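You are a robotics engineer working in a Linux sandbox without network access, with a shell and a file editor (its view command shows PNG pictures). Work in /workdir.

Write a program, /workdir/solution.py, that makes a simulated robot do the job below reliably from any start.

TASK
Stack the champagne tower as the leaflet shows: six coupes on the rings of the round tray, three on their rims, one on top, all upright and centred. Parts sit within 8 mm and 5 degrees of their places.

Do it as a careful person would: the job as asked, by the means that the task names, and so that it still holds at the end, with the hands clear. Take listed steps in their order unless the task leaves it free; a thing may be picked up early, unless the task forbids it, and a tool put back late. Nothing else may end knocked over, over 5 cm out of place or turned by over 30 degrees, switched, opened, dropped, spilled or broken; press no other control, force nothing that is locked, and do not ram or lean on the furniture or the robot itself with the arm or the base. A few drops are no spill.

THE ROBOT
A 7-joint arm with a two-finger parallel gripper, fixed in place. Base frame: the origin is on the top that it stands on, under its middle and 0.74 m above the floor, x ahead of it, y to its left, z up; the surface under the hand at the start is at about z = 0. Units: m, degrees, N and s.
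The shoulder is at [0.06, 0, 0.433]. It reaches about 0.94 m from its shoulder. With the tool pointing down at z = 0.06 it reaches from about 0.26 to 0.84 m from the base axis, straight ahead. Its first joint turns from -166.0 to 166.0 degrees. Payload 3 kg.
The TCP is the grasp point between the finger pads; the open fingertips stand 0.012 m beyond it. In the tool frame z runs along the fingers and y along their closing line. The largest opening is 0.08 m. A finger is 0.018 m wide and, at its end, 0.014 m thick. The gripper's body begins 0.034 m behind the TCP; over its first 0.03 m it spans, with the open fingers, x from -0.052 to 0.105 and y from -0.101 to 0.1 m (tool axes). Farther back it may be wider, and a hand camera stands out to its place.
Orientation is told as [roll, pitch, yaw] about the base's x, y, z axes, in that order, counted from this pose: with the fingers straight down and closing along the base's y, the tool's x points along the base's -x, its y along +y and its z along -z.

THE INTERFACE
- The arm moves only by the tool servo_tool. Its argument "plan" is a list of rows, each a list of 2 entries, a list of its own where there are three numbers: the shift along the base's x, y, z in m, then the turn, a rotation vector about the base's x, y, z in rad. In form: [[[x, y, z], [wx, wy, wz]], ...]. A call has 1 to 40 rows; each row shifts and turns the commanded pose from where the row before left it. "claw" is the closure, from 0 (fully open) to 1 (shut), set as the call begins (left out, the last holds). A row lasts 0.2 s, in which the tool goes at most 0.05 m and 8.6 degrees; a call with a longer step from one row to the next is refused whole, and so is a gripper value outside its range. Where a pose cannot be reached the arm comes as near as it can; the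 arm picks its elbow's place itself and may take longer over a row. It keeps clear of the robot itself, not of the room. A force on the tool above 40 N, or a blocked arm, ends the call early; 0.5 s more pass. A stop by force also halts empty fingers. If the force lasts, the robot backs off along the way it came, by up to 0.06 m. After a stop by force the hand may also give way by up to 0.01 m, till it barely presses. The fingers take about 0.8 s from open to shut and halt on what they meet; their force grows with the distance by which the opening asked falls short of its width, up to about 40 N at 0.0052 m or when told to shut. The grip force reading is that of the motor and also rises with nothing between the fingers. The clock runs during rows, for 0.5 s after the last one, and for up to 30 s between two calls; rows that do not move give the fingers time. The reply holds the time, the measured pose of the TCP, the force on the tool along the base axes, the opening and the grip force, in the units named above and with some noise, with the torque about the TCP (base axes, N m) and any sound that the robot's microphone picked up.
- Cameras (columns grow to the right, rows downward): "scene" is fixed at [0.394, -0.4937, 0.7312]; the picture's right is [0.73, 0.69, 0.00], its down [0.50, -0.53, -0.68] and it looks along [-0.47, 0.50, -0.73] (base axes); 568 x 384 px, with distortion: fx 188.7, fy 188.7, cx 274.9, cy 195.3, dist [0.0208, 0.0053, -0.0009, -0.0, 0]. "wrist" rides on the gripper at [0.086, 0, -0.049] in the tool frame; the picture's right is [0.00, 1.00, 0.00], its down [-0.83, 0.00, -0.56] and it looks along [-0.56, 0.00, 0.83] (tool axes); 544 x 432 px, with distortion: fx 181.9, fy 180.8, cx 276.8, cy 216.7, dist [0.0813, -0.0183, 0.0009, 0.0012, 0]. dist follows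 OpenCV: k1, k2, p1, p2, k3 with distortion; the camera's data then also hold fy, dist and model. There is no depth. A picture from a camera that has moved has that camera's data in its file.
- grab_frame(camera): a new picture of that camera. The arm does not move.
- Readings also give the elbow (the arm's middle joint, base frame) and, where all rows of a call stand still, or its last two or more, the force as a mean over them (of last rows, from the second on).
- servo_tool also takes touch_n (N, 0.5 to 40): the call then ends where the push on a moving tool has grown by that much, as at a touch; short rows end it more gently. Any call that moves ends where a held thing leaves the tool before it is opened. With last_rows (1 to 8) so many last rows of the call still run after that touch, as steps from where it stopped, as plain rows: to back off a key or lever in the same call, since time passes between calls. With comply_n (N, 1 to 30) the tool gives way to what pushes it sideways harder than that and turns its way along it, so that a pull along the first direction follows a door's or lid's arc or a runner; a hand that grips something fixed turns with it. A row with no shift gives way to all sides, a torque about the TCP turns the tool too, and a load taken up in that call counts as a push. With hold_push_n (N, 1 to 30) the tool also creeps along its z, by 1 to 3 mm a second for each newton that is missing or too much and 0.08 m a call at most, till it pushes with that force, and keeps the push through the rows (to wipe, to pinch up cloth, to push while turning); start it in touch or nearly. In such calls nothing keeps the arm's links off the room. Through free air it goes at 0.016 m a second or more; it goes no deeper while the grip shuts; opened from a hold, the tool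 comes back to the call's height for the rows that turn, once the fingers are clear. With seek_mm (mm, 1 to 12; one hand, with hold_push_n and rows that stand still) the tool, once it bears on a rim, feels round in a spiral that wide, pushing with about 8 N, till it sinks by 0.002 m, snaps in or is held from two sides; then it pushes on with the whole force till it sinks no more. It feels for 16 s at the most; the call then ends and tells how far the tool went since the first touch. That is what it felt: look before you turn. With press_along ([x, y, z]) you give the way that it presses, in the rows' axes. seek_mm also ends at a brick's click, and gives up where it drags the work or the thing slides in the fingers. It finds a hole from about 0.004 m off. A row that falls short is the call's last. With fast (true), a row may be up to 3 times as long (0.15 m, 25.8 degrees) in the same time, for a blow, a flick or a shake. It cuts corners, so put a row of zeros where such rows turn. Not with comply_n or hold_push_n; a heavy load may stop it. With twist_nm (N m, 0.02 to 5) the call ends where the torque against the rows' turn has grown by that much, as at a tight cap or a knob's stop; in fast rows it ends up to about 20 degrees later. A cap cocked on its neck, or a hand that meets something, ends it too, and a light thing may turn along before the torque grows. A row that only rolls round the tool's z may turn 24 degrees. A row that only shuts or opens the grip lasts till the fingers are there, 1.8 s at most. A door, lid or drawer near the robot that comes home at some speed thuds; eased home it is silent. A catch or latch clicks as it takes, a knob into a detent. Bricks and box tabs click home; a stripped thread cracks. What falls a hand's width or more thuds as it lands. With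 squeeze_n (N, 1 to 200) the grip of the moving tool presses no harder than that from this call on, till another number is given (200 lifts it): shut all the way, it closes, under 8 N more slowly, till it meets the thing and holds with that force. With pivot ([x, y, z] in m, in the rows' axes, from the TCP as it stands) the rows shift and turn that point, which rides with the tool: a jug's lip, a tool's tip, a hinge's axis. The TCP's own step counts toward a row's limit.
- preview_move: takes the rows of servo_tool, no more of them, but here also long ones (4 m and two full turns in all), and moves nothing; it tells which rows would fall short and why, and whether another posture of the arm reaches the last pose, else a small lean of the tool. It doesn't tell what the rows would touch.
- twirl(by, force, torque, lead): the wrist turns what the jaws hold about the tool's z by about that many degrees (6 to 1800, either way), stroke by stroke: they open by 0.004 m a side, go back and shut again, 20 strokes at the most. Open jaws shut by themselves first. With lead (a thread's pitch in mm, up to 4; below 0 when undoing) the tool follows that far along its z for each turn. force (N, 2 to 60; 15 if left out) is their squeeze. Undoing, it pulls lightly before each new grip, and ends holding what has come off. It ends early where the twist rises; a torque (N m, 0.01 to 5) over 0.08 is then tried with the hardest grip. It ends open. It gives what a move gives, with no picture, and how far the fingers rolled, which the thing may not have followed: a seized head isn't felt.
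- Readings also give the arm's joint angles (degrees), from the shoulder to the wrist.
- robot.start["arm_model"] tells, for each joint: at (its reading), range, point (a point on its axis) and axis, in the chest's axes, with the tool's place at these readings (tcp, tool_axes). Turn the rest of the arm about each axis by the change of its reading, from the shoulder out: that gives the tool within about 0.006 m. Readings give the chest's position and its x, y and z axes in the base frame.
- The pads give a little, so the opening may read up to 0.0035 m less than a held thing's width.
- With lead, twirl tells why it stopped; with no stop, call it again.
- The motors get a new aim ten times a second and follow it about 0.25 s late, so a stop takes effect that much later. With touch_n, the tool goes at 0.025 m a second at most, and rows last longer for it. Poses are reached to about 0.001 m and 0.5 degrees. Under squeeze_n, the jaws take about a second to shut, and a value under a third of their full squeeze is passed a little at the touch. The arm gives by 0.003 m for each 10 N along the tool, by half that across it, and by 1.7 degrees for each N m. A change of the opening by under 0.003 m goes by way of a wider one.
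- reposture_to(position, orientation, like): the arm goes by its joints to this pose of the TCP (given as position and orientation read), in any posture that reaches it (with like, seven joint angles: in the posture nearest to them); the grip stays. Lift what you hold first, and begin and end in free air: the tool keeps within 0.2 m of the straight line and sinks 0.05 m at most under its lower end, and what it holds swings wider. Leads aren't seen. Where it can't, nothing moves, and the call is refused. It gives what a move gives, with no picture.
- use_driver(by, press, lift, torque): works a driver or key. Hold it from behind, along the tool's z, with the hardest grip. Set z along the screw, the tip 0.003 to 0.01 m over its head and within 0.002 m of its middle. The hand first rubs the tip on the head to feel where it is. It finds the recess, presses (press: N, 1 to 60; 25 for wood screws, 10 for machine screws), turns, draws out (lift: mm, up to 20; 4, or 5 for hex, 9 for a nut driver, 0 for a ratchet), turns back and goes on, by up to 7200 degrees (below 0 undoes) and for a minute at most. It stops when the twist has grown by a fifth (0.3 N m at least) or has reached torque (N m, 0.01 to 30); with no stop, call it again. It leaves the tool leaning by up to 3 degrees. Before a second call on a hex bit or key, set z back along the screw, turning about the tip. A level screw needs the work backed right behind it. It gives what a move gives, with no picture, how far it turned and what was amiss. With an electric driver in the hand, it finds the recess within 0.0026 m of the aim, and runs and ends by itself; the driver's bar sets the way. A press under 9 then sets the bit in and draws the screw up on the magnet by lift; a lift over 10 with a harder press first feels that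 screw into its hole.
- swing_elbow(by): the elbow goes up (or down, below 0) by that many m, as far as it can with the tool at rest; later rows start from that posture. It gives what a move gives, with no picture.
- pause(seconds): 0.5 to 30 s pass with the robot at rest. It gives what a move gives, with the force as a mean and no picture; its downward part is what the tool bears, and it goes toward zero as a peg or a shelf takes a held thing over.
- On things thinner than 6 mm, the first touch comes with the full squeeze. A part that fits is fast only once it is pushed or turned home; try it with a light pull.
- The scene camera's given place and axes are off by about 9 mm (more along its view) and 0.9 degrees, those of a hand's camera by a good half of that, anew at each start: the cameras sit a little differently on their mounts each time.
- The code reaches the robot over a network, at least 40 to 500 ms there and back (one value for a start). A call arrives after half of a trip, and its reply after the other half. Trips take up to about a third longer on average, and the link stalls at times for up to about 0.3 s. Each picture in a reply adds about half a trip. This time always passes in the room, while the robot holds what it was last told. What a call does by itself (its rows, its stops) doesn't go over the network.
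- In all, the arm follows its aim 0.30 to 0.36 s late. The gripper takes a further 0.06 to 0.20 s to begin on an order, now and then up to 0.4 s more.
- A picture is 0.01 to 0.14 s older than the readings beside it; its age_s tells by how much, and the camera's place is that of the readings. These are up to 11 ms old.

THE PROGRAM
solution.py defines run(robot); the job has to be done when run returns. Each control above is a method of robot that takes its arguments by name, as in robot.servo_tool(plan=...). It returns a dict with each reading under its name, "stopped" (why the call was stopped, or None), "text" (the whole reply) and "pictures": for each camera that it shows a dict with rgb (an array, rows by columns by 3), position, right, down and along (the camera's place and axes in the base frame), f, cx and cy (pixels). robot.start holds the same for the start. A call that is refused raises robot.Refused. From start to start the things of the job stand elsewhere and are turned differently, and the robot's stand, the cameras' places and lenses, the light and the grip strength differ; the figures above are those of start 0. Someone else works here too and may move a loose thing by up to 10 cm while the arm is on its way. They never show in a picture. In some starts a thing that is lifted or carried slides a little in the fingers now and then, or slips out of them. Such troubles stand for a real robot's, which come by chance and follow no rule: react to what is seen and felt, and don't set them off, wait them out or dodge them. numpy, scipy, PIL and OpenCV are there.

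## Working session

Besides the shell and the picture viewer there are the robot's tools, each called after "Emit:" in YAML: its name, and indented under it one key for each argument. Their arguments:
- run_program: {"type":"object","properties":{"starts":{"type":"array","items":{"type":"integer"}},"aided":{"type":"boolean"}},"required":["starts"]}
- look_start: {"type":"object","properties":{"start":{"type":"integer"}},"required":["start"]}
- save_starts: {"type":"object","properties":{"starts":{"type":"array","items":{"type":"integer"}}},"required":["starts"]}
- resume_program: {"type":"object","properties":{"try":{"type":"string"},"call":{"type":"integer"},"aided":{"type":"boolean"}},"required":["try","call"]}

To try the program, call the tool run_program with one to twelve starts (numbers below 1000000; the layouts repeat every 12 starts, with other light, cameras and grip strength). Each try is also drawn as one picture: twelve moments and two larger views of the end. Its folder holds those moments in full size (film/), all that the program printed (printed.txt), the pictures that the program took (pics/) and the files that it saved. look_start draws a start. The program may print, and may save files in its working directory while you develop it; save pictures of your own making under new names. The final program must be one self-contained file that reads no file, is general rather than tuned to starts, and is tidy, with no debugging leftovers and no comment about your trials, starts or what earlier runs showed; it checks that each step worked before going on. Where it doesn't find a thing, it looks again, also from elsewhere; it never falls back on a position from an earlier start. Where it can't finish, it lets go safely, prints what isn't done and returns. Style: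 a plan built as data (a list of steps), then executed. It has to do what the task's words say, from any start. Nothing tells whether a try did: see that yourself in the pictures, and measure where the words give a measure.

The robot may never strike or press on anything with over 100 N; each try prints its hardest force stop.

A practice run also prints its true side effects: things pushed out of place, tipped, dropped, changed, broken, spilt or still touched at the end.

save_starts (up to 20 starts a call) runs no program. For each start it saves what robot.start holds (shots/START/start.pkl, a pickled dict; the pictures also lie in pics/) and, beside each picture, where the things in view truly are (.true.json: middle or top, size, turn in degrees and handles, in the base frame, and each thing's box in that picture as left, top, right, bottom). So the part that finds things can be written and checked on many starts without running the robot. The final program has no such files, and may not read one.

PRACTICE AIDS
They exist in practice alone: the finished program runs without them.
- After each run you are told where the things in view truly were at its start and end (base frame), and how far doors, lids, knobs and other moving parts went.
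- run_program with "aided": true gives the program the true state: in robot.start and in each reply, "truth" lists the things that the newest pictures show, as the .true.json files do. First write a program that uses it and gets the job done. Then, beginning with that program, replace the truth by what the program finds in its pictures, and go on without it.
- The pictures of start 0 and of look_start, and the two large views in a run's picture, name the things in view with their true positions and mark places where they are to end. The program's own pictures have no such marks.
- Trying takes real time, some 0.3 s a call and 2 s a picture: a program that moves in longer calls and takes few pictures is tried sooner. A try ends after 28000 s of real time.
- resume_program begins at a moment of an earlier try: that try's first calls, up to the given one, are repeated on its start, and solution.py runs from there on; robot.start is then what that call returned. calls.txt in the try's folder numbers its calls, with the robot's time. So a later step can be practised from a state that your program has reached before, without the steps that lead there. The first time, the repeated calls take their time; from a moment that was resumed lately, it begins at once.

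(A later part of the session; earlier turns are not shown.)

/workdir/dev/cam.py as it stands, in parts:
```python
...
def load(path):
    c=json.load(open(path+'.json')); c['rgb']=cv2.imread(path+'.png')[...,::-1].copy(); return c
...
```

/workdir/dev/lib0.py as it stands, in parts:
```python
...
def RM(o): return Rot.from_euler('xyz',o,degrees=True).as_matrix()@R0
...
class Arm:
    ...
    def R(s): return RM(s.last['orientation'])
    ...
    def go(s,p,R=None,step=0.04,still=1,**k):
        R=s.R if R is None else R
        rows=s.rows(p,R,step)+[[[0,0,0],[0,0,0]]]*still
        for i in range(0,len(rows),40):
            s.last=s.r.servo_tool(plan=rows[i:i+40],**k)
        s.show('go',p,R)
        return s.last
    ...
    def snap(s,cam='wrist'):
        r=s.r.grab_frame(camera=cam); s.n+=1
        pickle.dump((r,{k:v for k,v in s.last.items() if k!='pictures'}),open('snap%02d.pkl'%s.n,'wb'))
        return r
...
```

View /workdir/dev/a.png

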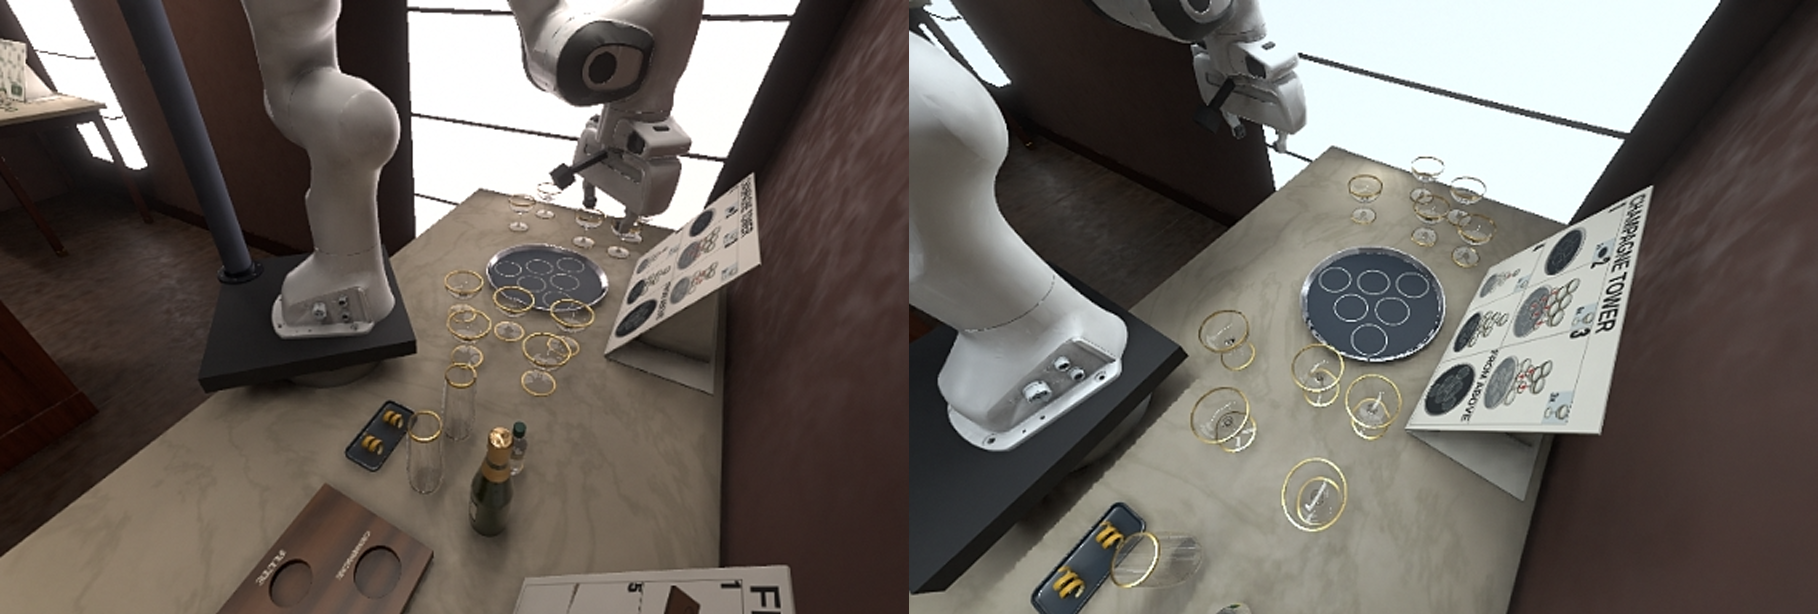

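```bash
cd /workdir
cat dev/lib0.py - > solution.py <<'E'
def run(robot):
    a=Arm(robot)
    T=[t for t in robot.start['truth'] if 'tray' in t['name']][0]
    c=np.array(T['centre'][:2]); B=np.array([0.06,0])
    a.go([a.p[0],a.p[1],0.38])
    d=c-B; r=np.hypot(*d); e=d/r; n=np.array([-e[1],e[0]])
    pickle.dump(robot.start,open('start.pkl','wb'))
    for dr,dt,yaw,pitch,z in [(0,0,0,22,0.38),(0,.25,-35,25,.38),(.22,.08,55,15,.36),(.15,-.15,-55,15,.36),(0,-.25,35,25,.38),(-.2,0,0,25,.38)]:
        q=c+dr*e+dt*n-B; th=np.degrees(np.arctan2(q[1],q[0])); rr=np.clip(np.hypot(*q)+0.05,0.33,0.68)
        p=B+q/np.hypot(*q)*rr
        a.go([p[0],p[1],z],RM([0,pitch,th+yaw]),still=3); a.snap()
E
```

```text
(no output)
```

Emit:
run_program:
  starts: [12,13,15,16,18,19,20,22,23]
  aided: true

```text
start 12: the program ran to its end; ended at 25 s after 13 calls; force stops 0; side effects: none; picture: runs/006_start12/film.png
truly, at the start (base frame, m): tower tray middle [0.299, -0.039, 0.008], turned -84.0 degrees; champagne coupe middle [0.226, 0.185, 0.045], turned -90.0 degrees; champagne coupe middle [0.326, 0.196, 0.045], turned -96.0 degrees; champagne coupe middle [0.43, 0.185, 0.045], turned -90.0 degrees; champagne coupe middle [0.25, 0.311, 0.045], turned -105.0 degrees; champagne coupe middle [0.406, 0.309, 0.045], turned -96.0 degrees; champagne coupe middle [0.155, -0.277, 0.045], turned -89.0 degrees; champagne coupe middle [0.279, -0.27, 0.045], turned -80.0 degrees; champagne coupe middle [0.43, -0.265, 0.045], turned -90.0 degrees; champagne coupe middle [0.226, -0.374, 0.045], turned -90.0 degrees; champagne coupe middle [0.43, -0.372, 0.045], turned -86.0 degrees; leaflet middle [0.582, -0.04, 0.133], turned -90.0 degrees
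truly, at the end (base frame, m): tower tray middle [0.299, -0.039, 0.008], turned -84.0 degrees; champagne coupe middle [0.226, 0.185, 0.045], turned -90.0 degrees; champagne coupe middle [0.326, 0.196, 0.045], turned -96.0 degrees; champagne coupe middle [0.43, 0.185, 0.045], turned -90.0 degrees; champagne coupe middle [0.25, 0.311, 0.045], turned -105.0 degrees; champagne coupe middle [0.406, 0.309, 0.045], turned -96.0 degrees; champagne coupe middle [0.155, -0.277, 0.045], turned -89.0 degrees; champagne coupe middle [0.279, -0.27, 0.045], turned -80.0 degrees; champagne coupe middle [0.43, -0.265, 0.045], turned -90.0 degrees; champagne coupe middle [0.226, -0.374, 0.045], turned -90.0 degrees; champagne coupe middle [0.43, -0.372, 0.045], turned -86.0 degrees; leaflet middle [0.582, -0.04, 0.133], turned -90.0 degrees
go t 1.6 [0.4759, -0.0931, 0.3782] [0.0, 0.0, 0.1]  err [ 1.   0.8 -1.8] 0.00 F [-0.1, 0.3, 0.2] T [0.01, -0.01, 0.01] w 0.08 0.0 q [21.2, -20.3, -33.2, 145.2, -13.8, 52.8, -2.0] None []
go t 3.9 [0.3862, -0.053, 0.382] [0.2, 22.0, -9.2]  err [0.5 0.1 2. ] 0.19 F [-0.8, 0.3, 0.4] T [-0.05, 0.01, 0.0] w 0.08 0.1 q [19.7, -23.8, -27.7, 145.5, -8.8, 78.1, 8.9] None []
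go t 7.3 [0.3777, 0.2371, 0.3784] [-0.2, 25.1, 1.6]  err [-1.7 -0.5 -1.6] 0.21 F [0.4, 0.7, 0.5] T [-0.02, 0.04, 0.0] w 0.08 0.1 q [39.2, -9.3, -7.8, 135.2, 11.2, 76.4, 25.3] None []
go t 10.8 [0.5782, 0.0044, 0.3596] [0.0, 14.9, 55.6]  err [-0.8 -0.6 -0.4] 0.11 F [0.1, 0.8, -0.2] T [-0.03, 0.01, 0.04] w 0.08 0.0 q [24.7, 5.0, -20.9, 122.4, -11.2, 62.7, -45.9] None []
go t 16.9 [0.4678, -0.2371, 0.3613] [-0.2, 15.0, -85.1]  err [ 1.7 -0.7  1.3] 0.25 F [0.1, 0.5, 0.1] T [0.02, 0.02, 0.0] w 0.08 0.0 q [3.9, -3.5, -37.6, 131.4, 10.8, 61.4, 45.6] None []
go t 20.8 [0.2862, -0.3274, 0.3809] [0.1, 24.9, -20.1]  err [-1.1 -0.6  0.9] 0.14 F [0.6, 0.9, 0.1] T [0.01, 0.02, 0.0] w 0.08 0.1 q [3.8, -15.0, -51.3, 134.1, -21.8, 80.1, -15.5] None []
go t 24.2 [0.3852, -0.0534, 0.3799] [0.0, 25.1, -9.3]  err [-0.5 -0.3 -0.1] 0.11 F [0.2, 0.6, -1.1] T [-0.02, -0.02, 0.01] w 0.08 0.1 q [19.1, -21.1, -27.2, 143.9, -7.5, 80.5, 7.8] None []

start 13: the program ran to its end; ended at 24 s after 13 calls; force stops 0; side effects: none; picture: runs/006_start13/film.png
truly, at the start (base frame, m): tower tray middle [0.476, -0.311, 0.008], turned -180.0 degrees; champagne coupe middle [0.555, -0.096, 0.045], turned -157.0 degrees; champagne coupe middle [0.686, -0.31, 0.045], turned -174.0 degrees; champagne coupe middle [0.686, -0.416, 0.045], turned -178.0 degrees; champagne coupe middle [0.749, -0.207, 0.045], turned 173.0 degrees; champagne coupe middle [0.819, -0.422, 0.045], turned -167.0 degrees; champagne coupe middle [0.233, -0.161, 0.045], turned 162.0 degrees; champagne coupe middle [0.229, -0.305, 0.045], turned -170.0 degrees; champagne coupe middle [0.234, -0.426, 0.045], turned -177.0 degrees; champagne coupe middle [0.092, -0.261, 0.045], turned 148.0 degrees;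 champagne coupe middle [0.082, -0.391, 0.045], turned -169.0 degrees; leaflet middle [0.46, -0.582, 0.133], turned 180.0 degrees
truly, at the end (base frame, m): tower tray middle [0.476, -0.311, 0.008], turned -180.0 degrees; champagne coupe middle [0.555, -0.096, 0.045], turned -157.0 degrees; champagne coupe middle [0.686, -0.31, 0.045], turned -174.0 degrees; champagne coupe middle [0.686, -0.416, 0.045], turned -178.0 degrees; champagne coupe middle [0.749, -0.207, 0.045], turned 173.0 degrees; champagne coupe middle [0.819, -0.422, 0.045], turned -167.0 degrees; champagne coupe middle [0.233, -0.161, 0.045], turned 162.0 degrees; champagne coupe middle [0.229, -0.305, 0.045], turned -170.0 degrees; champagne coupe middle [0.234, -0.426, 0.045], turned -177.0 degrees; champagne coupe middle [0.092, -0.261, 0.045], turned 148.0 degrees; champagne coupe middle [0.082, -0.391, 0.045], turned -169.0 degrees
go t 1.7 [0.3809, -0.2155, 0.3798] [0.0, 0.0, 0.0]  err [-0.7 -1.  -0.2] 0.00 F [-1.1, -0.7, 0.0] T [-0.04, 0.0, 0.0] w 0.0799 0.0 q [-33.0, -24.6, -0.8, 152.0, -0.4, 52.6, -33.5] None []
go t 4.5 [0.5163, -0.3397, 0.3799] [0.2, 22.0, -36.5]  err [ 0.3  1.2 -0.1] 0.28 F [0.6, 0.1, -0.1] T [0.0, -0.02, -0.03] w 0.0799 0.1 q [-35.7, 19.7, -1.2, 96.9, 0.5, 85.4, -0.4] None []
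go t 7.5 [0.6751, -0.1202, 0.3798] [-0.3, 25.0, -46.3]  err [ 0.3  0.2 -0.2] 0.29 F [0.3, 0.3, -0.8] T [-0.01, 0.0, -0.03] w 0.0799 0.0 q [-19.8, 30.5, 6.2, 81.2, 9.7, 90.0, 30.5] None []
go t 11.2 [0.6458, -0.3461, 0.3604] [0.1, 14.7, 24.4]  err [0.5 0.1 0.4] 0.32 F [-0.8, -0.3, -0.2] T [0.01, 0.0, 0.01] w 0.0799 0.1 q [-33.7, 33.1, 8.2, 80.6, -16.2, 76.7, -45.6] None []
go t 16.6 [0.5018, -0.5171, 0.3612] [0.1, 15.3, -104.5]  err [-0.6 -0.7  1.2] 0.34 F [0.8, 0.6, 0.5] T [0.03, -0.04, 0.03] w 0.0799 0.0 q [-45.7, 33.3, -9.3, 80.3, 17.3, 77.3, 45.1] None []
go t 20.6 [0.3505, -0.5559, 0.3796] [-0.2, 25.1, -27.7]  err [ 1.1 -0.3 -0.4] 0.24 F [-0.4, 0.5, -0.7] T [-0.01, 0.02, 0.0] w 0.0799 0.1 q [-53.1, 30.6, -6.7, 81.0, -9.7, 90.0, -30.1] None []
go t 24.0 [0.3556, -0.2203, 0.3797] [0.0, 24.7, -36.7]  err [-0.3  0.9 -0.3] 0.31 F [0.5, 1.0, 0.4] T [0.01, 0.0, 0.02] w 0.0799 0.0 q [-38.1, -12.1, 1.4, 137.5, 0.2, 79.4, -0.2] None []

start 15: the program ran to its end; ended at 23 s after 13 calls; force stops 0; side effects: none; picture: runs/006_start15/film.png
truly, at the start (base frame, m): tower tray middle [0.547, 0.103, 0.008], turned -137.0 degrees; champagne coupe middle [0.628, 0.324, 0.045], turned -125.0 degrees; champagne coupe middle [0.711, 0.258, 0.045], turned -135.0 degrees; champagne coupe middle [0.78, 0.193, 0.045], turned -137.0 degrees; champagne coupe middle [0.709, 0.426, 0.045], turned -102.0 degrees; champagne coupe middle [0.835, 0.33, 0.045], turned -113.0 degrees; champagne coupe middle [0.257, 0.048, 0.045], turned -106.0 degrees; champagne coupe middle [0.387, -0.049, 0.045], turned -145.0 degrees; champagne coupe middle [0.461, -0.117, 0.045], turned -135.0 degrees; champagne coupe middle [0.255, -0.116, 0.045], turned -127.0 degrees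; champagne coupe middle [0.379, -0.234, 0.045], turned -123.0 degrees; leaflet middle [0.737, -0.086, 0.133], turned -135.0 degrees; gold-rimmed flute middle [0.184, -0.262, 0.072], turned -135.0 degrees
truly, at the end (base frame, m): tower tray middle [0.547, 0.103, 0.008], turned -137.0 degrees; champagne coupe middle [0.628, 0.324, 0.045], turned -125.0 degrees; champagne coupe middle [0.711, 0.258, 0.045], turned -135.0 degrees; champagne coupe middle [0.78, 0.193, 0.045], turned -137.0 degrees; champagne coupe middle [0.709, 0.426, 0.045], turned -102.0 degrees; champagne coupe middle [0.835, 0.33, 0.045], turned -113.0 degrees; champagne coupe middle [0.257, 0.048, 0.045], turned -106.0 degrees; champagne coupe middle [0.387, -0.049, 0.045], turned -145.0 degrees; champagne coupe middle [0.461, -0.117, 0.045], turned -135.0 degrees; champagne coupe middle [0.255, -0.116, 0.045], turned -127.0 degrees; champagne coupe middle [0.379, -0.234, 0.045], turned -123.0 degrees
go t 1.5 [0.4838, -0.0368, 0.3788] [0.0, 0.0, 0.0]  err [ 0.   0.1 -1.2] 0.00 F [0.3, 0.5, -1.1] T [-0.01, -0.01, 0.03] w 0.0797 0.0 q [14.3, -18.3, -19.0, 145.5, -7.4, 52.0, 0.8] None []
go t 3.9 [0.5965, 0.1137, 0.3817] [0.0, 22.1, 11.7]  err [0.6 0.4 1.7] 0.26 F [0.3, -0.9, 0.1] T [0.0, 0.01, 0.0] w 0.0797 0.1 q [22.1, 16.4, -11.2, 101.8, 2.7, 84.3, -1.9] None []
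go t 6.9 [0.5326, 0.3767, 0.379] [0.1, 24.9, 4.0]  err [-1.7 -2.1 -1. ] 0.37 F [-0.4, 0.1, -0.5] T [-0.02, 0.03, 0.01] w 0.0797 0.1 q [34.8, 25.8, -0.5, 88.3, 12.6, 87.7, 27.5] None []
go t 10.5 [0.7049, 0.216, 0.3606] [-0.3, 15.0, 73.1]  err [-0.7  2.5  0.6] 0.32 F [-1.5, 0.7, -1.0] T [0.0, -0.02, 0.02] w 0.0797 0.2 q [23.1, 32.8, -1.8, 80.9, -11.3, 75.8, -48.0] None []
go t 15.8 [0.7407, -0.0146, 0.3596] [0.4, 14.8, -55.9]  err [ 0.8 -1.6 -0.4] 0.45 F [-0.3, -0.1, 0.8] T [0.02, 0.0, 0.02] w 0.0797 0.0 q [9.5, 34.2, -18.6, 80.5, 22.3, 77.6, 42.2] None []
go t 19.6 [0.647, -0.1544, 0.3814] [-0.3, 24.9, 20.2]  err [-0.1 -0.1  1.4] 0.29 F [0.4, -0.5, -0.6] T [0.06, 0.0, 0.01] w 0.0797 0.0 q [3.4, 27.0, -17.2, 87.9, -6.0, 87.0, -32.3] None []
go t 23.0 [0.4014, 0.0739, 0.3767] [0.0, 25.4, 11.7]  err [ 1.2  1.9 -3.3] 0.47 F [0.6, 0.6, -0.6] T [0.0, -0.01, 0.02] w 0.0797 0.1 q [17.9, -14.9, -5.5, 140.7, -1.0, 79.5, 1.5] None []

start 16: the program ran to its end; ended at 23 s after 13 calls; force stops 0; side effects: none; picture: runs/006_start16/film.png
truly, at the start (base frame, m): tower tray middle [0.552, 0.108, 0.008], turned -137.0 degrees; champagne coupe middle [0.637, 0.337, 0.045], turned -138.0 degrees; champagne coupe middle [0.723, 0.26, 0.045], turned -131.0 degrees; champagne coupe middle [0.787, 0.185, 0.045], turned -134.0 degrees; champagne coupe middle [0.71, 0.447, 0.045], turned -145.0 degrees; champagne coupe middle [0.823, 0.376, 0.045], turned -132.0 degrees; champagne coupe middle [0.27, 0.031, 0.045], turned -134.0 degrees; champagne coupe middle [0.364, -0.036, 0.045], turned -132.0 degrees; champagne coupe middle [0.453, -0.116, 0.045], turned -152.0 degrees; champagne coupe middle [0.275, -0.112, 0.045], turned -123.0 degrees; champagne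 coupe middle [0.383, -0.228, 0.045], turned -114.0 degrees
truly, at the end (base frame, m): tower tray middle [0.552, 0.108, 0.008], turned -137.0 degrees; champagne coupe middle [0.637, 0.337, 0.045], turned -138.0 degrees; champagne coupe middle [0.723, 0.26, 0.045], turned -131.0 degrees; champagne coupe middle [0.787, 0.185, 0.045], turned -134.0 degrees; champagne coupe middle [0.71, 0.447, 0.045], turned -145.0 degrees; champagne coupe middle [0.823, 0.376, 0.045], turned -132.0 degrees; champagne coupe middle [0.27, 0.031, 0.045], turned -134.0 degrees; champagne coupe middle [0.364, -0.036, 0.045], turned -132.0 degrees; champagne coupe middle [0.453, -0.116, 0.045], turned -152.0 degrees; champagne coupe middle [0.275, -0.112, 0.045], turned -123.0 degrees; champagne coupe middle [0.383, -0.228, 0.045], turned -114.0 degrees
go t 1.1 [0.329, 0.3111, 0.38] [0.0, 0.0, 0.0]  err [-0.2 -0.1  0. ] 0.00 F [0.4, 0.4, -0.5] T [-0.01, -0.02, -0.02] w 0.0802 0.0 q [46.8, -20.0, 2.4, 147.9, 1.0, 52.0, 48.4] None []
go t 4.2 [0.5987, 0.121, 0.3802] [0.1, 21.9, 12.2]  err [-2.1  2.3  0.2] 0.26 F [-0.2, 0.3, 0.1] T [0.01, -0.02, 0.02] w 0.0802 0.1 q [28.4, 17.4, -17.7, 101.2, 4.7, 84.1, -3.1] None []
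go t 7.0 [0.5389, 0.3771, 0.3806] [-0.1, 24.9, 3.7]  err [ 1.5 -6.4  0.6] 0.14 F [-0.2, -0.2, 0.3] T [-0.01, -0.01, 0.0] w 0.0802 0.0 q [41.9, 27.3, -9.7, 86.2, 16.0, 89.4, 25.3] None []
go t 10.6 [0.7062, 0.2215, 0.3602] [0.0, 15.2, 74.0]  err [2.1 3.6 0.2] 0.37 F [0.1, -0.6, 0.2] T [0.0, 0.01, -0.03] w 0.0802 0.0 q [27.5, 33.8, -7.2, 79.6, -8.3, 76.2, -50.2] None []
go t 15.8 [0.7383, -0.008, 0.3591] [0.0, 15.1, -55.8]  err [-1.7 -1.6 -0.9] 0.28 F [0.1, 0.4, 0.4] T [-0.01, 0.01, 0.0] w 0.0802 0.1 q [16.4, 35.6, -27.4, 80.5, 27.3, 79.3, 39.9] None []
go t 19.6 [0.6539, -0.1476, 0.3804] [0.4, 25.0, 21.3]  err [-0.2  0.7  0.4] 0.39 F [1.1, 0.2, -0.2] T [0.0, 0.01, 0.0] w 0.0802 0.0 q [8.2, 29.1, -22.9, 85.9, -2.9, 87.8, -34.6] None []
go t 22.8 [0.4041, 0.0779, 0.3809] [-0.5, 24.9, 12.2]  err [-1.4  2.1  0.9] 0.47 F [-0.6, -0.3, 0.6] T [0.0, -0.01, 0.03] w 0.0802 0.0 q [27.5, -15.3, -14.1, 140.0, -3.1, 79.8, 3.7] None []

start 18: the program ran to its end; ended at 24 s after 13 calls; force stops 0; side effects: none; picture: runs/006_start18/film.png
truly, at the start (base frame, m): tower tray middle [0.458, -0.308, 0.008], turned -178.0 degrees; champagne coupe middle [0.686, -0.183, 0.045], turned -171.0 degrees; champagne coupe middle [0.681, -0.324, 0.045], turned -166.0 degrees; champagne coupe middle [0.677, -0.428, 0.045], turned -177.0 degrees; champagne coupe middle [0.829, -0.2, 0.045], turned 162.0 degrees; champagne coupe middle [0.846, -0.326, 0.045], turned 171.0 degrees; champagne coupe middle [0.227, -0.221, 0.045], turned 177.0 degrees; champagne coupe middle [0.246, -0.329, 0.045], turned 179.0 degrees; champagne coupe middle [0.245, -0.429, 0.045], turned -179.0 degrees; champagne coupe middle [0.1, -0.261, 0.045], turned -168.0 degrees; champagne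 coupe middle [0.094, -0.384, 0.045], turned -164.0 degrees; leaflet middle [0.46, -0.582, 0.133], turned 180.0 degrees
truly, at the end (base frame, m): tower tray middle [0.458, -0.308, 0.008], turned -178.0 degrees; champagne coupe middle [0.686, -0.183, 0.045], turned -171.0 degrees; champagne coupe middle [0.681, -0.324, 0.045], turned -166.0 degrees; champagne coupe middle [0.677, -0.428, 0.045], turned -177.0 degrees; champagne coupe middle [0.829, -0.2, 0.045], turned 162.0 degrees; champagne coupe middle [0.846, -0.326, 0.045], turned 171.0 degrees; champagne coupe middle [0.227, -0.221, 0.045], turned 177.0 degrees; champagne coupe middle [0.246, -0.329, 0.045], turned 179.0 degrees; champagne coupe middle [0.245, -0.429, 0.045], turned -179.0 degrees; champagne coupe middle [0.1, -0.261, 0.045], turned -168.0 degrees; champagne coupe middle [0.094, -0.384, 0.045], turned -164.0 degrees
go t 1.5 [0.4881, -0.1998, 0.3798] [0.0, 0.0, 0.0]  err [ 0.6 -0.6 -0.2] 0.00 F [0.5, 0.6, 0.1] T [0.01, 0.02, -0.03] w 0.0799 0.1 q [-24.5, -9.2, -0.5, 137.2, -0.1, 52.0, -24.9] None []
go t 4.3 [0.4956, -0.3379, 0.3784] [-0.2, 22.0, -37.8]  err [-1.9  0.7 -1.6] 0.19 F [-0.4, 0.6, -0.3] T [-0.02, 0.02, 0.0] w 0.0799 0.1 q [-31.0, 16.8, -7.5, 101.5, 1.7, 83.8, -1.4] None []
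go t 7.3 [0.6614, -0.1202, 0.3827] [0.1, 25.1, -46.1]  err [ 1.4 -0.1  2.7] 0.22 F [-0.6, -0.2, 0.3] T [-0.02, 0.0, -0.01] w 0.0799 0.1 q [-16.4, 27.6, 1.1, 85.1, 12.1, 89.2, 28.3] None []
go t 11.1 [0.6396, -0.354, 0.3562] [0.0, 15.0, 23.5]  err [-0.7  0.5 -3.8] 0.08 F [0.0, -0.1, -0.4] T [0.01, 0.02, -0.03] w 0.0799 0.1 q [-29.1, 32.9, 1.0, 81.3, -12.6, 75.6, -47.4] None []
go t 16.5 [0.4928, -0.5274, 0.3624] [-0.2, 14.9, -105.8]  err [ 1.8 -1.4  2.4] 0.23 F [-1.1, 0.5, 0.9] T [0.02, -0.03, 0.0] w 0.0799 0.1 q [-42.3, 34.2, -15.4, 79.4, 20.2, 78.2, 43.8] None []
go t 20.5 [0.3278, -0.5499, 0.3794] [0.5, 24.8, -29.1]  err [ 1.   0.8 -0.6] 0.52 F [-0.9, 0.1, 0.7] T [0.01, 0.03, 0.02] w 0.0799 0.0 q [-50.0, 27.8, -12.6, 86.1, -7.0, 88.0, -31.5] None []
go t 23.9 [0.3383, -0.2187, 0.3785] [-0.5, 25.1, -38.0]  err [-1.1 -2.5 -1.5] 0.47 F [0.2, 0.4, -0.1] T [-0.01, 0.03, 0.01] w 0.0799 0.0 q [-34.2, -14.3, -3.6, 139.9, -1.2, 79.5, 0.9] None []

start 19: the program ran to its end; ended at 23 s after 13 calls; force stops 0; side effects: none; picture: runs/006_start19/film.png
truly, at the start (base frame, m): tower tray middle [0.288, -0.043, 0.008], turned -94.0 degrees; champagne coupe middle [0.223, 0.185, 0.045], turned -86.0 degrees; champagne coupe middle [0.324, 0.192, 0.045], turned -86.0 degrees; champagne coupe middle [0.421, 0.189, 0.045], turned -92.0 degrees; champagne coupe middle [0.252, 0.334, 0.045], turned -93.0 degrees; champagne coupe middle [0.423, 0.302, 0.045], turned -110.0 degrees; champagne coupe middle [0.185, -0.269, 0.045], turned -85.0 degrees; champagne coupe middle [0.316, -0.272, 0.045], turned -98.0 degrees; champagne coupe middle [0.423, -0.274, 0.045], turned -87.0 degrees; champagne coupe middle [0.208, -0.411, 0.045], turned -92.0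 degrees; champagne coupe middle [0.429, -0.382, 0.045], turned -105.0 degrees; gold-rimmed flute middle [0.315, -0.555, 0.072], turned -90.0 degrees; gin miniature middle [0.415, -0.565, 0.051], turned -90.0 degrees; champagne piccolo middle [0.415, -0.655, 0.095], turned -90.0 degrees; gold-rimmed flute middle [0.315, -0.655, 0.072], turned -90.0 degrees; lemon spiral middle [0.21, -0.592, 0.013], turned 0.0 degrees
truly, at the end (base frame, m): tower tray middle [0.288, -0.043, 0.008], turned -94.0 degrees; champagne coupe middle [0.223, 0.185, 0.045], turned -86.0 degrees; champagne coupe middle [0.324, 0.192, 0.045], turned -86.0 degrees; champagne coupe middle [0.421, 0.189, 0.045], turned -92.0 degrees; champagne coupe middle [0.252, 0.334, 0.045], turned -93.0 degrees; champagne coupe middle [0.423, 0.302, 0.045], turned -110.0 degrees; champagne coupe middle [0.185, -0.269, 0.045], turned -85.0 degrees; champagne coupe middle [0.316, -0.272, 0.045], turned -98.0 degrees; champagne coupe middle [0.423, -0.274, 0.045], turned -87.0 degrees; champagne coupe middle [0.208, -0.411, 0.045], turned -92.0 degrees; champagne coupe middle [0.429, -0.382, 0.045], turned -105.0 degrees; leaflet middle [0.582, -0.04, 0.133], turned -90.0 degrees
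go t 1.3 [0.4002, -0.3562, 0.3794] [0.0, 0.0, 0.0]  err [-2.6  0.6 -0.6] 0.00 F [0.2, -0.3, 1.0] T [0.0, -0.02, 0.01] w 0.0802 0.0 q [-45.0, -5.8, -1.3, 133.4, -0.2, 52.3, -46.2] None []
go t 4.3 [0.3847, -0.0624, 0.3809] [0.0, 22.1, -10.5]  err [ 0.4 -1.2  0.9] 0.21 F [0.5, -0.8, -0.1] T [0.0, 0.0, 0.0] w 0.0802 0.2 q [-31.2, -22.1, 19.6, 145.6, 5.9, 77.6, -6.3] None []
go t 7.4 [0.3752, 0.2337, 0.3802] [0.1, 24.7, 1.3]  err [0.7 1.3 0.2] 0.37 F [0.6, -0.3, -0.9] T [-0.01, 0.01, -0.02] w 0.0802 0.1 q [-13.2, -14.1, 42.3, 135.5, 20.1, 78.9, 17.1] None []
go t 10.6 [0.5684, -0.0069, 0.3592] [-0.1, 14.9, 54.2]  err [-0.6 -1.2 -0.8] 0.19 F [-0.1, -0.2, 0.4] T [0.01, -0.04, -0.02] w 0.0802 0.1 q [-23.8, 3.6, 27.0, 124.3, -14.9, 62.9, -42.9] None []
go t 16.4 [0.4511, -0.2443, 0.3588] [0.1, 15.1, -86.9]  err [ 1.2  0.5 -1.2] 0.24 F [0.3, 0.0, 0.0] T [-0.01, 0.03, -0.02] w 0.0802 0.0 q [-40.9, -4.3, 4.9, 133.6, 13.8, 61.1, 43.1] None []
go t 20.0 [0.2684, -0.3312, 0.3807] [0.2, 25.3, -23.0]  err [ 0.1 -0.2  0.7] 0.44 F [-0.6, 0.5, 0.7] T [-0.02, 0.0, 0.0] w 0.0802 0.1 q [-52.7, -10.1, 0.5, 135.7, -12.1, 77.2, -24.1] None []
go t 23.1 [0.3857, -0.0599, 0.3781] [-0.1, 24.9, -10.6]  err [ 1.4  1.3 -1.9] 0.18 F [0.9, 1.3, -0.2] T [-0.02, -0.03, 0.03] w 0.0802 0.1 q [-32.6, -19.9, 21.3, 143.9, 5.6, 79.7, -5.7] None []

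start 20: the program ran to its end; ended at 26 s after 13 calls; force stops 0; side effects: none; picture: runs/006_start20/film.png
truly, at the start (base frame, m): tower tray middle [0.534, 0.117, 0.008], turned -129.0 degrees; champagne coupe middle [0.584, 0.393, 0.045], turned -131.0 degrees; champagne coupe middle [0.725, 0.257, 0.045], turned -128.0 degrees; champagne coupe middle [0.788, 0.18, 0.045], turned -135.0 degrees; champagne coupe middle [0.705, 0.454, 0.045], turned -137.0 degrees; champagne coupe middle [0.877, 0.244, 0.045], turned -148.0 degrees; champagne coupe middle [0.288, 0.036, 0.045], turned -139.0 degrees; champagne coupe middle [0.366, -0.048, 0.045], turned -134.0 degrees; champagne coupe middle [0.456, -0.119, 0.045], turned -137.0 degrees; champagne coupe middle [0.254, -0.098, 0.045], turned -144.0 degrees; champagne coupe middle [0.362, -0.197, 0.045], turned -158.0 degrees; gin miniature middle [0.247, -0.339, 0.051], turned -135.0 degrees; gold-rimmed flute middle [0.184, -0.262, 0.072], turned -135.0 degrees; champagne piccolo middle [0.184, -0.403, 0.095], turned -135.0 degrees; leaflet middle [0.734, -0.088, 0.133], turned -135.0 degrees
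truly, at the end (base frame, m): tower tray middle [0.534, 0.117, 0.008], turned -129.0 degrees; champagne coupe middle [0.584, 0.393, 0.045], turned -131.0 degrees; champagne coupe middle [0.725, 0.257, 0.045], turned -128.0 degrees; champagne coupe middle [0.788, 0.18, 0.045], turned -135.0 degrees; champagne coupe middle [0.705, 0.454, 0.045], turned -137.0 degrees; champagne coupe middle [0.877, 0.244, 0.045], turned -148.0 degrees; champagne coupe middle [0.288, 0.036, 0.045], turned -139.0 degrees; champagne coupe middle [0.366, -0.048, 0.045], turned -134.0 degrees; champagne coupe middle [0.456, -0.119, 0.045], turned -137.0 degrees; champagne coupe middle [0.254, -0.098, 0.045], turned -144.0 degrees; champagne coupe middle [0.362, -0.197, 0.045], turned -158.0 degrees
go t 1.6 [0.4264, -0.2269, 0.3818] [0.0, 0.0, 0.0]  err [-0.6  1.   1.8] 0.00 F [0.7, 0.0, -0.2] T [0.01, -0.01, -0.03] w 0.08 0.1 q [-31.0, -16.5, -0.7, 144.4, -0.3, 52.1, -31.6] None []
go t 5.1 [0.5817, 0.1262, 0.3786] [0.0, 21.9, 14.0]  err [-0.8 -2.8 -1.4] 0.17 F [-0.8, 0.7, 0.2] T [0.0, -0.02, 0.0] w 0.08 0.1 q [-7.5, 15.2, 23.1, 105.1, -5.2, 82.8, 3.6] None []
go t 8.2 [0.5136, 0.3939, 0.3787] [-0.1, 24.9, 5.8]  err [ 1.8  1.4 -1.3] 0.19 F [1.1, -0.9, 0.4] T [0.05, 0.01, 0.02] w 0.08 0.2 q [10.9, 28.5, 32.1, 89.7, -0.2, 86.1, 36.6] None []
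go t 12.2 [0.6956, 0.2368, 0.3611] [0.1, 15.3, 75.4]  err [-2.1  0.8  1.1] 0.32 F [-0.4, -0.8, 0.6] T [-0.01, 0.02, -0.02] w 0.08 0.1 q [-0.2, 37.0, 32.7, 79.8, -30.3, 81.1, -38.3] None []
go t 17.7 [0.7403, 0.0054, 0.3597] [-0.1, 14.8, -54.4]  err [ 0.3 -2.2 -0.3] 0.22 F [0.1, 0.6, 1.0] T [-0.01, 0.0, 0.01] w 0.08 0.1 q [-13.8, 33.7, 14.8, 80.9, 3.8, 75.3, 52.3] None []
go t 21.7 [0.643, -0.135, 0.3789] [0.3, 25.3, 21.8]  err [ 0.4  2.2 -1.1] 0.41 F [-0.3, 0.4, 0.0] T [-0.02, -0.01, 0.01] w 0.08 0.1 q [-23.3, 26.1, 17.7, 89.2, -18.8, 89.2, -23.3] None []
go t 25.3 [0.387, 0.0793, 0.3797] [-0.4, 24.9, 13.9]  err [-1.4 -1.8 -0.3] 0.43 F [-0.1, -0.4, 0.0] T [0.03, 0.01, 0.01] w 0.08 0.1 q [-16.0, -20.2, 28.6, 142.9, 7.1, 80.1, -7.8] None []

start 22: the program ran to its end; ended at 23 s after 13 calls; force stops 0; side effects: none; picture: runs/006_start22/film.png
truly, at the start (base frame, m): tower tray middle [0.454, -0.308, 0.008], turned 177.0 degrees; champagne coupe middle [0.68, -0.153, 0.045], turned 162.0 degrees; champagne coupe middle [0.691, -0.318, 0.045], turned -173.0 degrees; champagne coupe middle [0.679, -0.426, 0.045], turned 177.0 degrees; champagne coupe middle [0.831, -0.244, 0.045], turned 169.0 degrees; champagne coupe middle [0.801, -0.361, 0.045], turned 172.0 degrees; champagne coupe middle [0.209, -0.157, 0.045], turned 177.0 degrees; champagne coupe middle [0.236, -0.329, 0.045], turned -171.0 degrees; champagne coupe middle [0.235, -0.43, 0.045], turned 180.0 degrees; champagne coupe middle [0.102, -0.254, 0.045], turned 167.0 degrees; champagne coupe middle [0.091, -0.427, 0.045], turned 165.0 degrees
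truly, at the end (base frame, m): tower tray middle [0.454, -0.308, 0.008], turned 177.0 degrees; champagne coupe middle [0.68, -0.153, 0.045], turned 162.0 degrees; champagne coupe middle [0.691, -0.318, 0.045], turned -173.0 degrees; champagne coupe middle [0.679, -0.426, 0.045], turned 177.0 degrees; champagne coupe middle [0.831, -0.244, 0.045], turned 169.0 degrees; champagne coupe middle [0.801, -0.361, 0.045], turned 172.0 degrees; champagne coupe middle [0.209, -0.157, 0.045], turned 177.0 degrees; champagne coupe middle [0.236, -0.329, 0.045], turned -171.0 degrees; champagne coupe middle [0.235, -0.43, 0.045], turned 180.0 degrees; champagne coupe middle [0.102, -0.254, 0.045], turned 167.0 degrees; champagne coupe middle [0.091, -0.427, 0.045], turned 165.0 degrees
go t 1.5 [0.4823, -0.0591, 0.3796] [0.0, 0.0, 0.0]  err [ 0.8  0.2 -0.4] 0.00 F [-1.0, 0.2, 0.5] T [-0.03, 0.01, 0.0] w 0.08 0.1 q [19.7, -19.2, -27.3, 145.1, -11.0, 52.6, 0.5] None []
go t 4.2 [0.4923, -0.3389, 0.3805] [0.0, 22.0, -38.2]  err [-1.1 -0.1  0.5] 0.18 F [0.5, -0.4, -0.5] T [0.0, 0.01, 0.01] w 0.08 0.0 q [1.2, 21.9, -44.7, 101.5, 12.9, 85.3, -9.8] None []
go t 7.2 [0.6571, -0.1218, 0.3792] [0.0, 25.2, -46.1]  err [ 0.1 -0.8 -0.8] 0.41 F [-0.5, 0.3, -1.0] T [0.01, 0.01, 0.01] w 0.08 0.1 q [11.6, 31.6, -35.2, 85.4, 27.2, 92.8, 18.3] None []
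go t 10.8 [0.6384, -0.3574, 0.3611] [0.1, 14.9, 23.1]  err [-0.3 -0.3  1.1] 0.29 F [-0.5, 0.4, 0.8] T [0.04, 0.03, -0.01] w 0.08 0.1 q [-4.7, 36.8, -32.2, 80.8, 6.6, 75.7, -58.1] None []
go t 16.1 [0.4885, -0.5277, 0.3593] [-0.1, 15.0, -105.7]  err [ 0.6  0.8 -0.7] 0.35 F [-0.6, -0.6, 0.0] T [0.0, 0.01, 0.04] w 0.08 0.1 q [-21.3, 42.3, -47.0, 78.8, 39.7, 84.5, 33.8] None []
go t 19.9 [0.3209, -0.5494, 0.3801] [0.2, 24.9, -29.7]  err [-0.6  0.7  0.1] 0.29 F [-0.1, 0.6, -0.3] T [-0.04, 0.0, -0.01] w 0.08 0.1 q [-25.7, 34.1, -45.0, 87.1, 7.9, 87.6, -41.4] None []
go t 23.1 [0.3366, -0.2177, 0.38] [-0.2, 25.1, -37.9]  err [ 0.8 -2.1  0. ] 0.29 F [0.0, 0.2, 0.3] T [-0.02, 0.03, 0.04] w 0.08 0.1 q [1.6, -18.8, -37.9, 139.9, -9.3, 80.7, 9.2] None []

start 23: the program ran to its end; ended at 23 s after 13 calls; force stops 0; side effects: none; picture: runs/006_start23/film.png
truly, at the start (base frame, m): tower tray middle [0.307, -0.057, 0.008], turned -91.0 degrees; champagne coupe middle [0.21, 0.18, 0.045], turned -90.0 degrees; champagne coupe middle [0.312, 0.159, 0.045], turned -100.0 degrees; champagne coupe middle [0.423, 0.157, 0.045], turned -81.0 degrees; champagne coupe middle [0.248, 0.3, 0.045], turned -71.0 degrees; champagne coupe middle [0.467, 0.309, 0.045], turned -100.0 degrees; champagne coupe middle [0.201, -0.271, 0.045], turned -99.0 degrees; champagne coupe middle [0.32, -0.265, 0.045], turned -90.0 degrees; champagne coupe middle [0.426, -0.271, 0.045], turned -85.0 degrees; champagne coupe middle [0.266, -0.375, 0.045], turned -90.0 degrees; champagne coupe middle [0.404, -0.385, 0.045], turned -96.0 degrees; leaflet middle [0.582, -0.04, 0.133], turned -90.0 degrees
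truly, at the end (base frame, m): tower tray middle [0.307, -0.057, 0.008], turned -91.0 degrees; champagne coupe middle [0.21, 0.18, 0.045], turned -90.0 degrees; champagne coupe middle [0.312, 0.159, 0.045], turned -100.0 degrees; champagne coupe middle [0.423, 0.157, 0.045], turned -81.0 degrees; champagne coupe middle [0.248, 0.3, 0.045], turned -71.0 degrees; champagne coupe middle [0.467, 0.309, 0.045], turned -100.0 degrees; champagne coupe middle [0.201, -0.271, 0.045], turned -99.0 degrees; champagne coupe middle [0.32, -0.265, 0.045], turned -90.0 degrees; champagne coupe middle [0.426, -0.271, 0.045], turned -85.0 degrees; champagne coupe middle [0.266, -0.375, 0.045], turned -90.0 degrees; champagne coupe middle [0.404, -0.385, 0.045], turned -96.0 degrees; leaflet middle [0.582, -0.04, 0.133], turned -90.0 degrees
go t 1.7 [0.4561, 0.1679, 0.381] [0.0, 0.0, 0.0]  err [ 0.7 -1.9  1. ] 0.00 F [0.1, 0.1, -0.1] T [-0.02, 0.0, 0.0] w 0.0801 0.1 q [21.9, -16.6, 1.1, 144.6, 0.4, 51.9, 22.7] None []
go t 4.4 [0.3799, -0.0727, 0.3772] [0.1, 22.1, -13.0]  err [-1.6  1.5 -2.8] 0.14 F [-0.4, 0.1, 0.0] T [-0.01, 0.04, 0.0] w 0.0801 0.0 q [5.2, -22.0, -17.4, 146.4, -5.3, 76.9, 5.5] None []
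go t 7.5 [0.4073, 0.2144, 0.3818] [-0.1, 24.8, -3.5]  err [1.5 1.6 1.8] 0.23 F [-0.6, -0.8, 0.0] T [0.01, 0.0, -0.02] w 0.0801 0.1 q [23.1, -7.8, 3.1, 132.9, 12.6, 77.1, 24.3] None []
go t 10.7 [0.5875, -0.0345, 0.3609] [-0.2, 15.2, 51.8]  err [-1.8 -3.   0.9] 0.38 F [-0.3, -0.2, 0.5] T [0.01, 0.0, 0.0] w 0.0801 0.1 q [9.2, 6.3, -9.5, 120.2, -12.3, 63.4, -45.6] None []
go t 16.4 [0.4626, -0.261, 0.3598] [0.0, 14.8, -88.5]  err [ 1.4  3.4 -0.2] 0.23 F [1.0, 0.1, -0.3] T [0.0, 0.0, 0.03] w 0.0801 0.1 q [-9.0, -1.8, -27.7, 130.2, 12.3, 61.2, 45.0] None []
go t 19.9 [0.2766, -0.3425, 0.3816] [0.3, 25.0, -22.5]  err [-1.   0.3  1.6] 0.27 F [0.7, -0.4, 0.6] T [-0.01, 0.0, -0.03] w 0.0801 0.1 q [-11.4, -10.4, -39.5, 132.9, -17.6, 78.8, -19.6] None []
go t 23.1 [0.3826, -0.0749, 0.3814] [0.0, 24.8, -13.2]  err [ 1.1 -0.7  1.4] 0.29 F [0.2, -0.1, -0.2] T [0.01, 0.0, -0.02] w 0.0801 0.2 q [3.9, -19.6, -16.3, 143.7, -4.3, 80.1, 4.6] None []
```

```bash
cd /workdir/dev; python3 -c "
import pickle,numpy as np
from lib0 import *
for s in (16,18,20):
  for i in range(1,7):
    r,l=pickle.load(open(f'../runs/006_start{s}/snap{i:02d}.pkl','rb'))
    c=r['pictures']['wrist']; R=RM(l['orientation'])
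    print(s,np.round(R.T@(c['position']-l['position'])*1000,1),np.round(R.T@c['along'],4),c['age_s'])
print(c['position'],c['right'])
"
cat > feat.py <<'E'
from cam import *
import glob
L=[]
for s,i in [(12,1),(13,2),(16,5),(18,4),(20,3),(22,1)]:
    f=sorted(glob.glob(f'../runs/006_start{s}/pics/*_wrist.png'))[i]
    rgb=cv2.imread(f)[...,::-1].astype(np.float32)
    g=np.log((rgb[...,0]+rgb[...,1])/2+12)-np.log(rgb[...,2]+12)
    g=np.clip((g-np.median(g))*400+80,0,255)
    L.append(np.hstack([rgb[...,::-1],np.dstack([g]*3)])[:380])
cv2.imwrite('a.png',np.vstack([np.hstack(L[i:i+2]) for i in (0,2,4)]))
E
python3 feat.py
```

```text
16 [ 86.    0.1 -48.8] [-5.634e-01 -5.000e-04  8.261e-01] 0.033
16 [ 85.9   0.5 -48.5] [-0.5623 -0.0009  0.8269] 0.032
16 [ 85.6   0.1 -48.3] [-5.622e-01 -3.000e-04  8.269e-01] 0.04
16 [ 86.2  -0.  -48.4] [-0.5621  0.0012  0.827 ] 0.047
16 [ 85.9   0.4 -48.4] [-0.5632 -0.0009  0.8263] 0.022
16 [ 85.6   0.2 -48.8] [-5.629e-01 -3.000e-04  8.266e-01] 0.03
18 [ 85.6  -0.  -48.8] [-5.629e-01  2.000e-04  8.265e-01] 0.026
18 [ 85.6  -0.2 -48.6] [-5.616e-01 -4.000e-04  8.274e-01] 0.032
18 [ 86.1  -0.4 -48.4] [-0.5629  0.0011  0.8265] 0.027
18 [ 85.6  -0.1 -48.6] [-5.622e-01  5.000e-04  8.271e-01] 0.053
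18 [ 85.8  -0.1 -48.8] [-5.616e-01  2.000e-04  8.274e-01] 0.047
18 [ 85.5  -0.4 -48.7] [-5.618e-01  1.000e-04  8.273e-01] 0.032
20 [ 86.1  -0.5 -48.5] [-5.613e-01  7.000e-04  8.277e-01] 0.043
20 [ 86.2  -0.5 -48.6] [-5.610e-01 -2.000e-04  8.279e-01] 0.039
20 [ 86.1   0.1 -48.4] [-0.5617  0.0012  0.8273] 0.033
20 [ 85.6  -0.6 -48.3] [-0.5609 -0.0016  0.8279] 0.031
20 [ 86.1  -0.5 -48.1] [-5.619e-01  2.000e-04  8.272e-01] 0.031
20 [ 86.3  -0.6 -48.3] [-5.620e-01  1.000e-04  8.272e-01] 0.053
[0.3308 0.0651 0.4599] [-0.2427  0.9701 -0.0061][ WARN:0@0.147] global loadsave.cpp:1063 imwrite_ Unsupported depth image for selected encoder is fallbacked to CV_8U.
```

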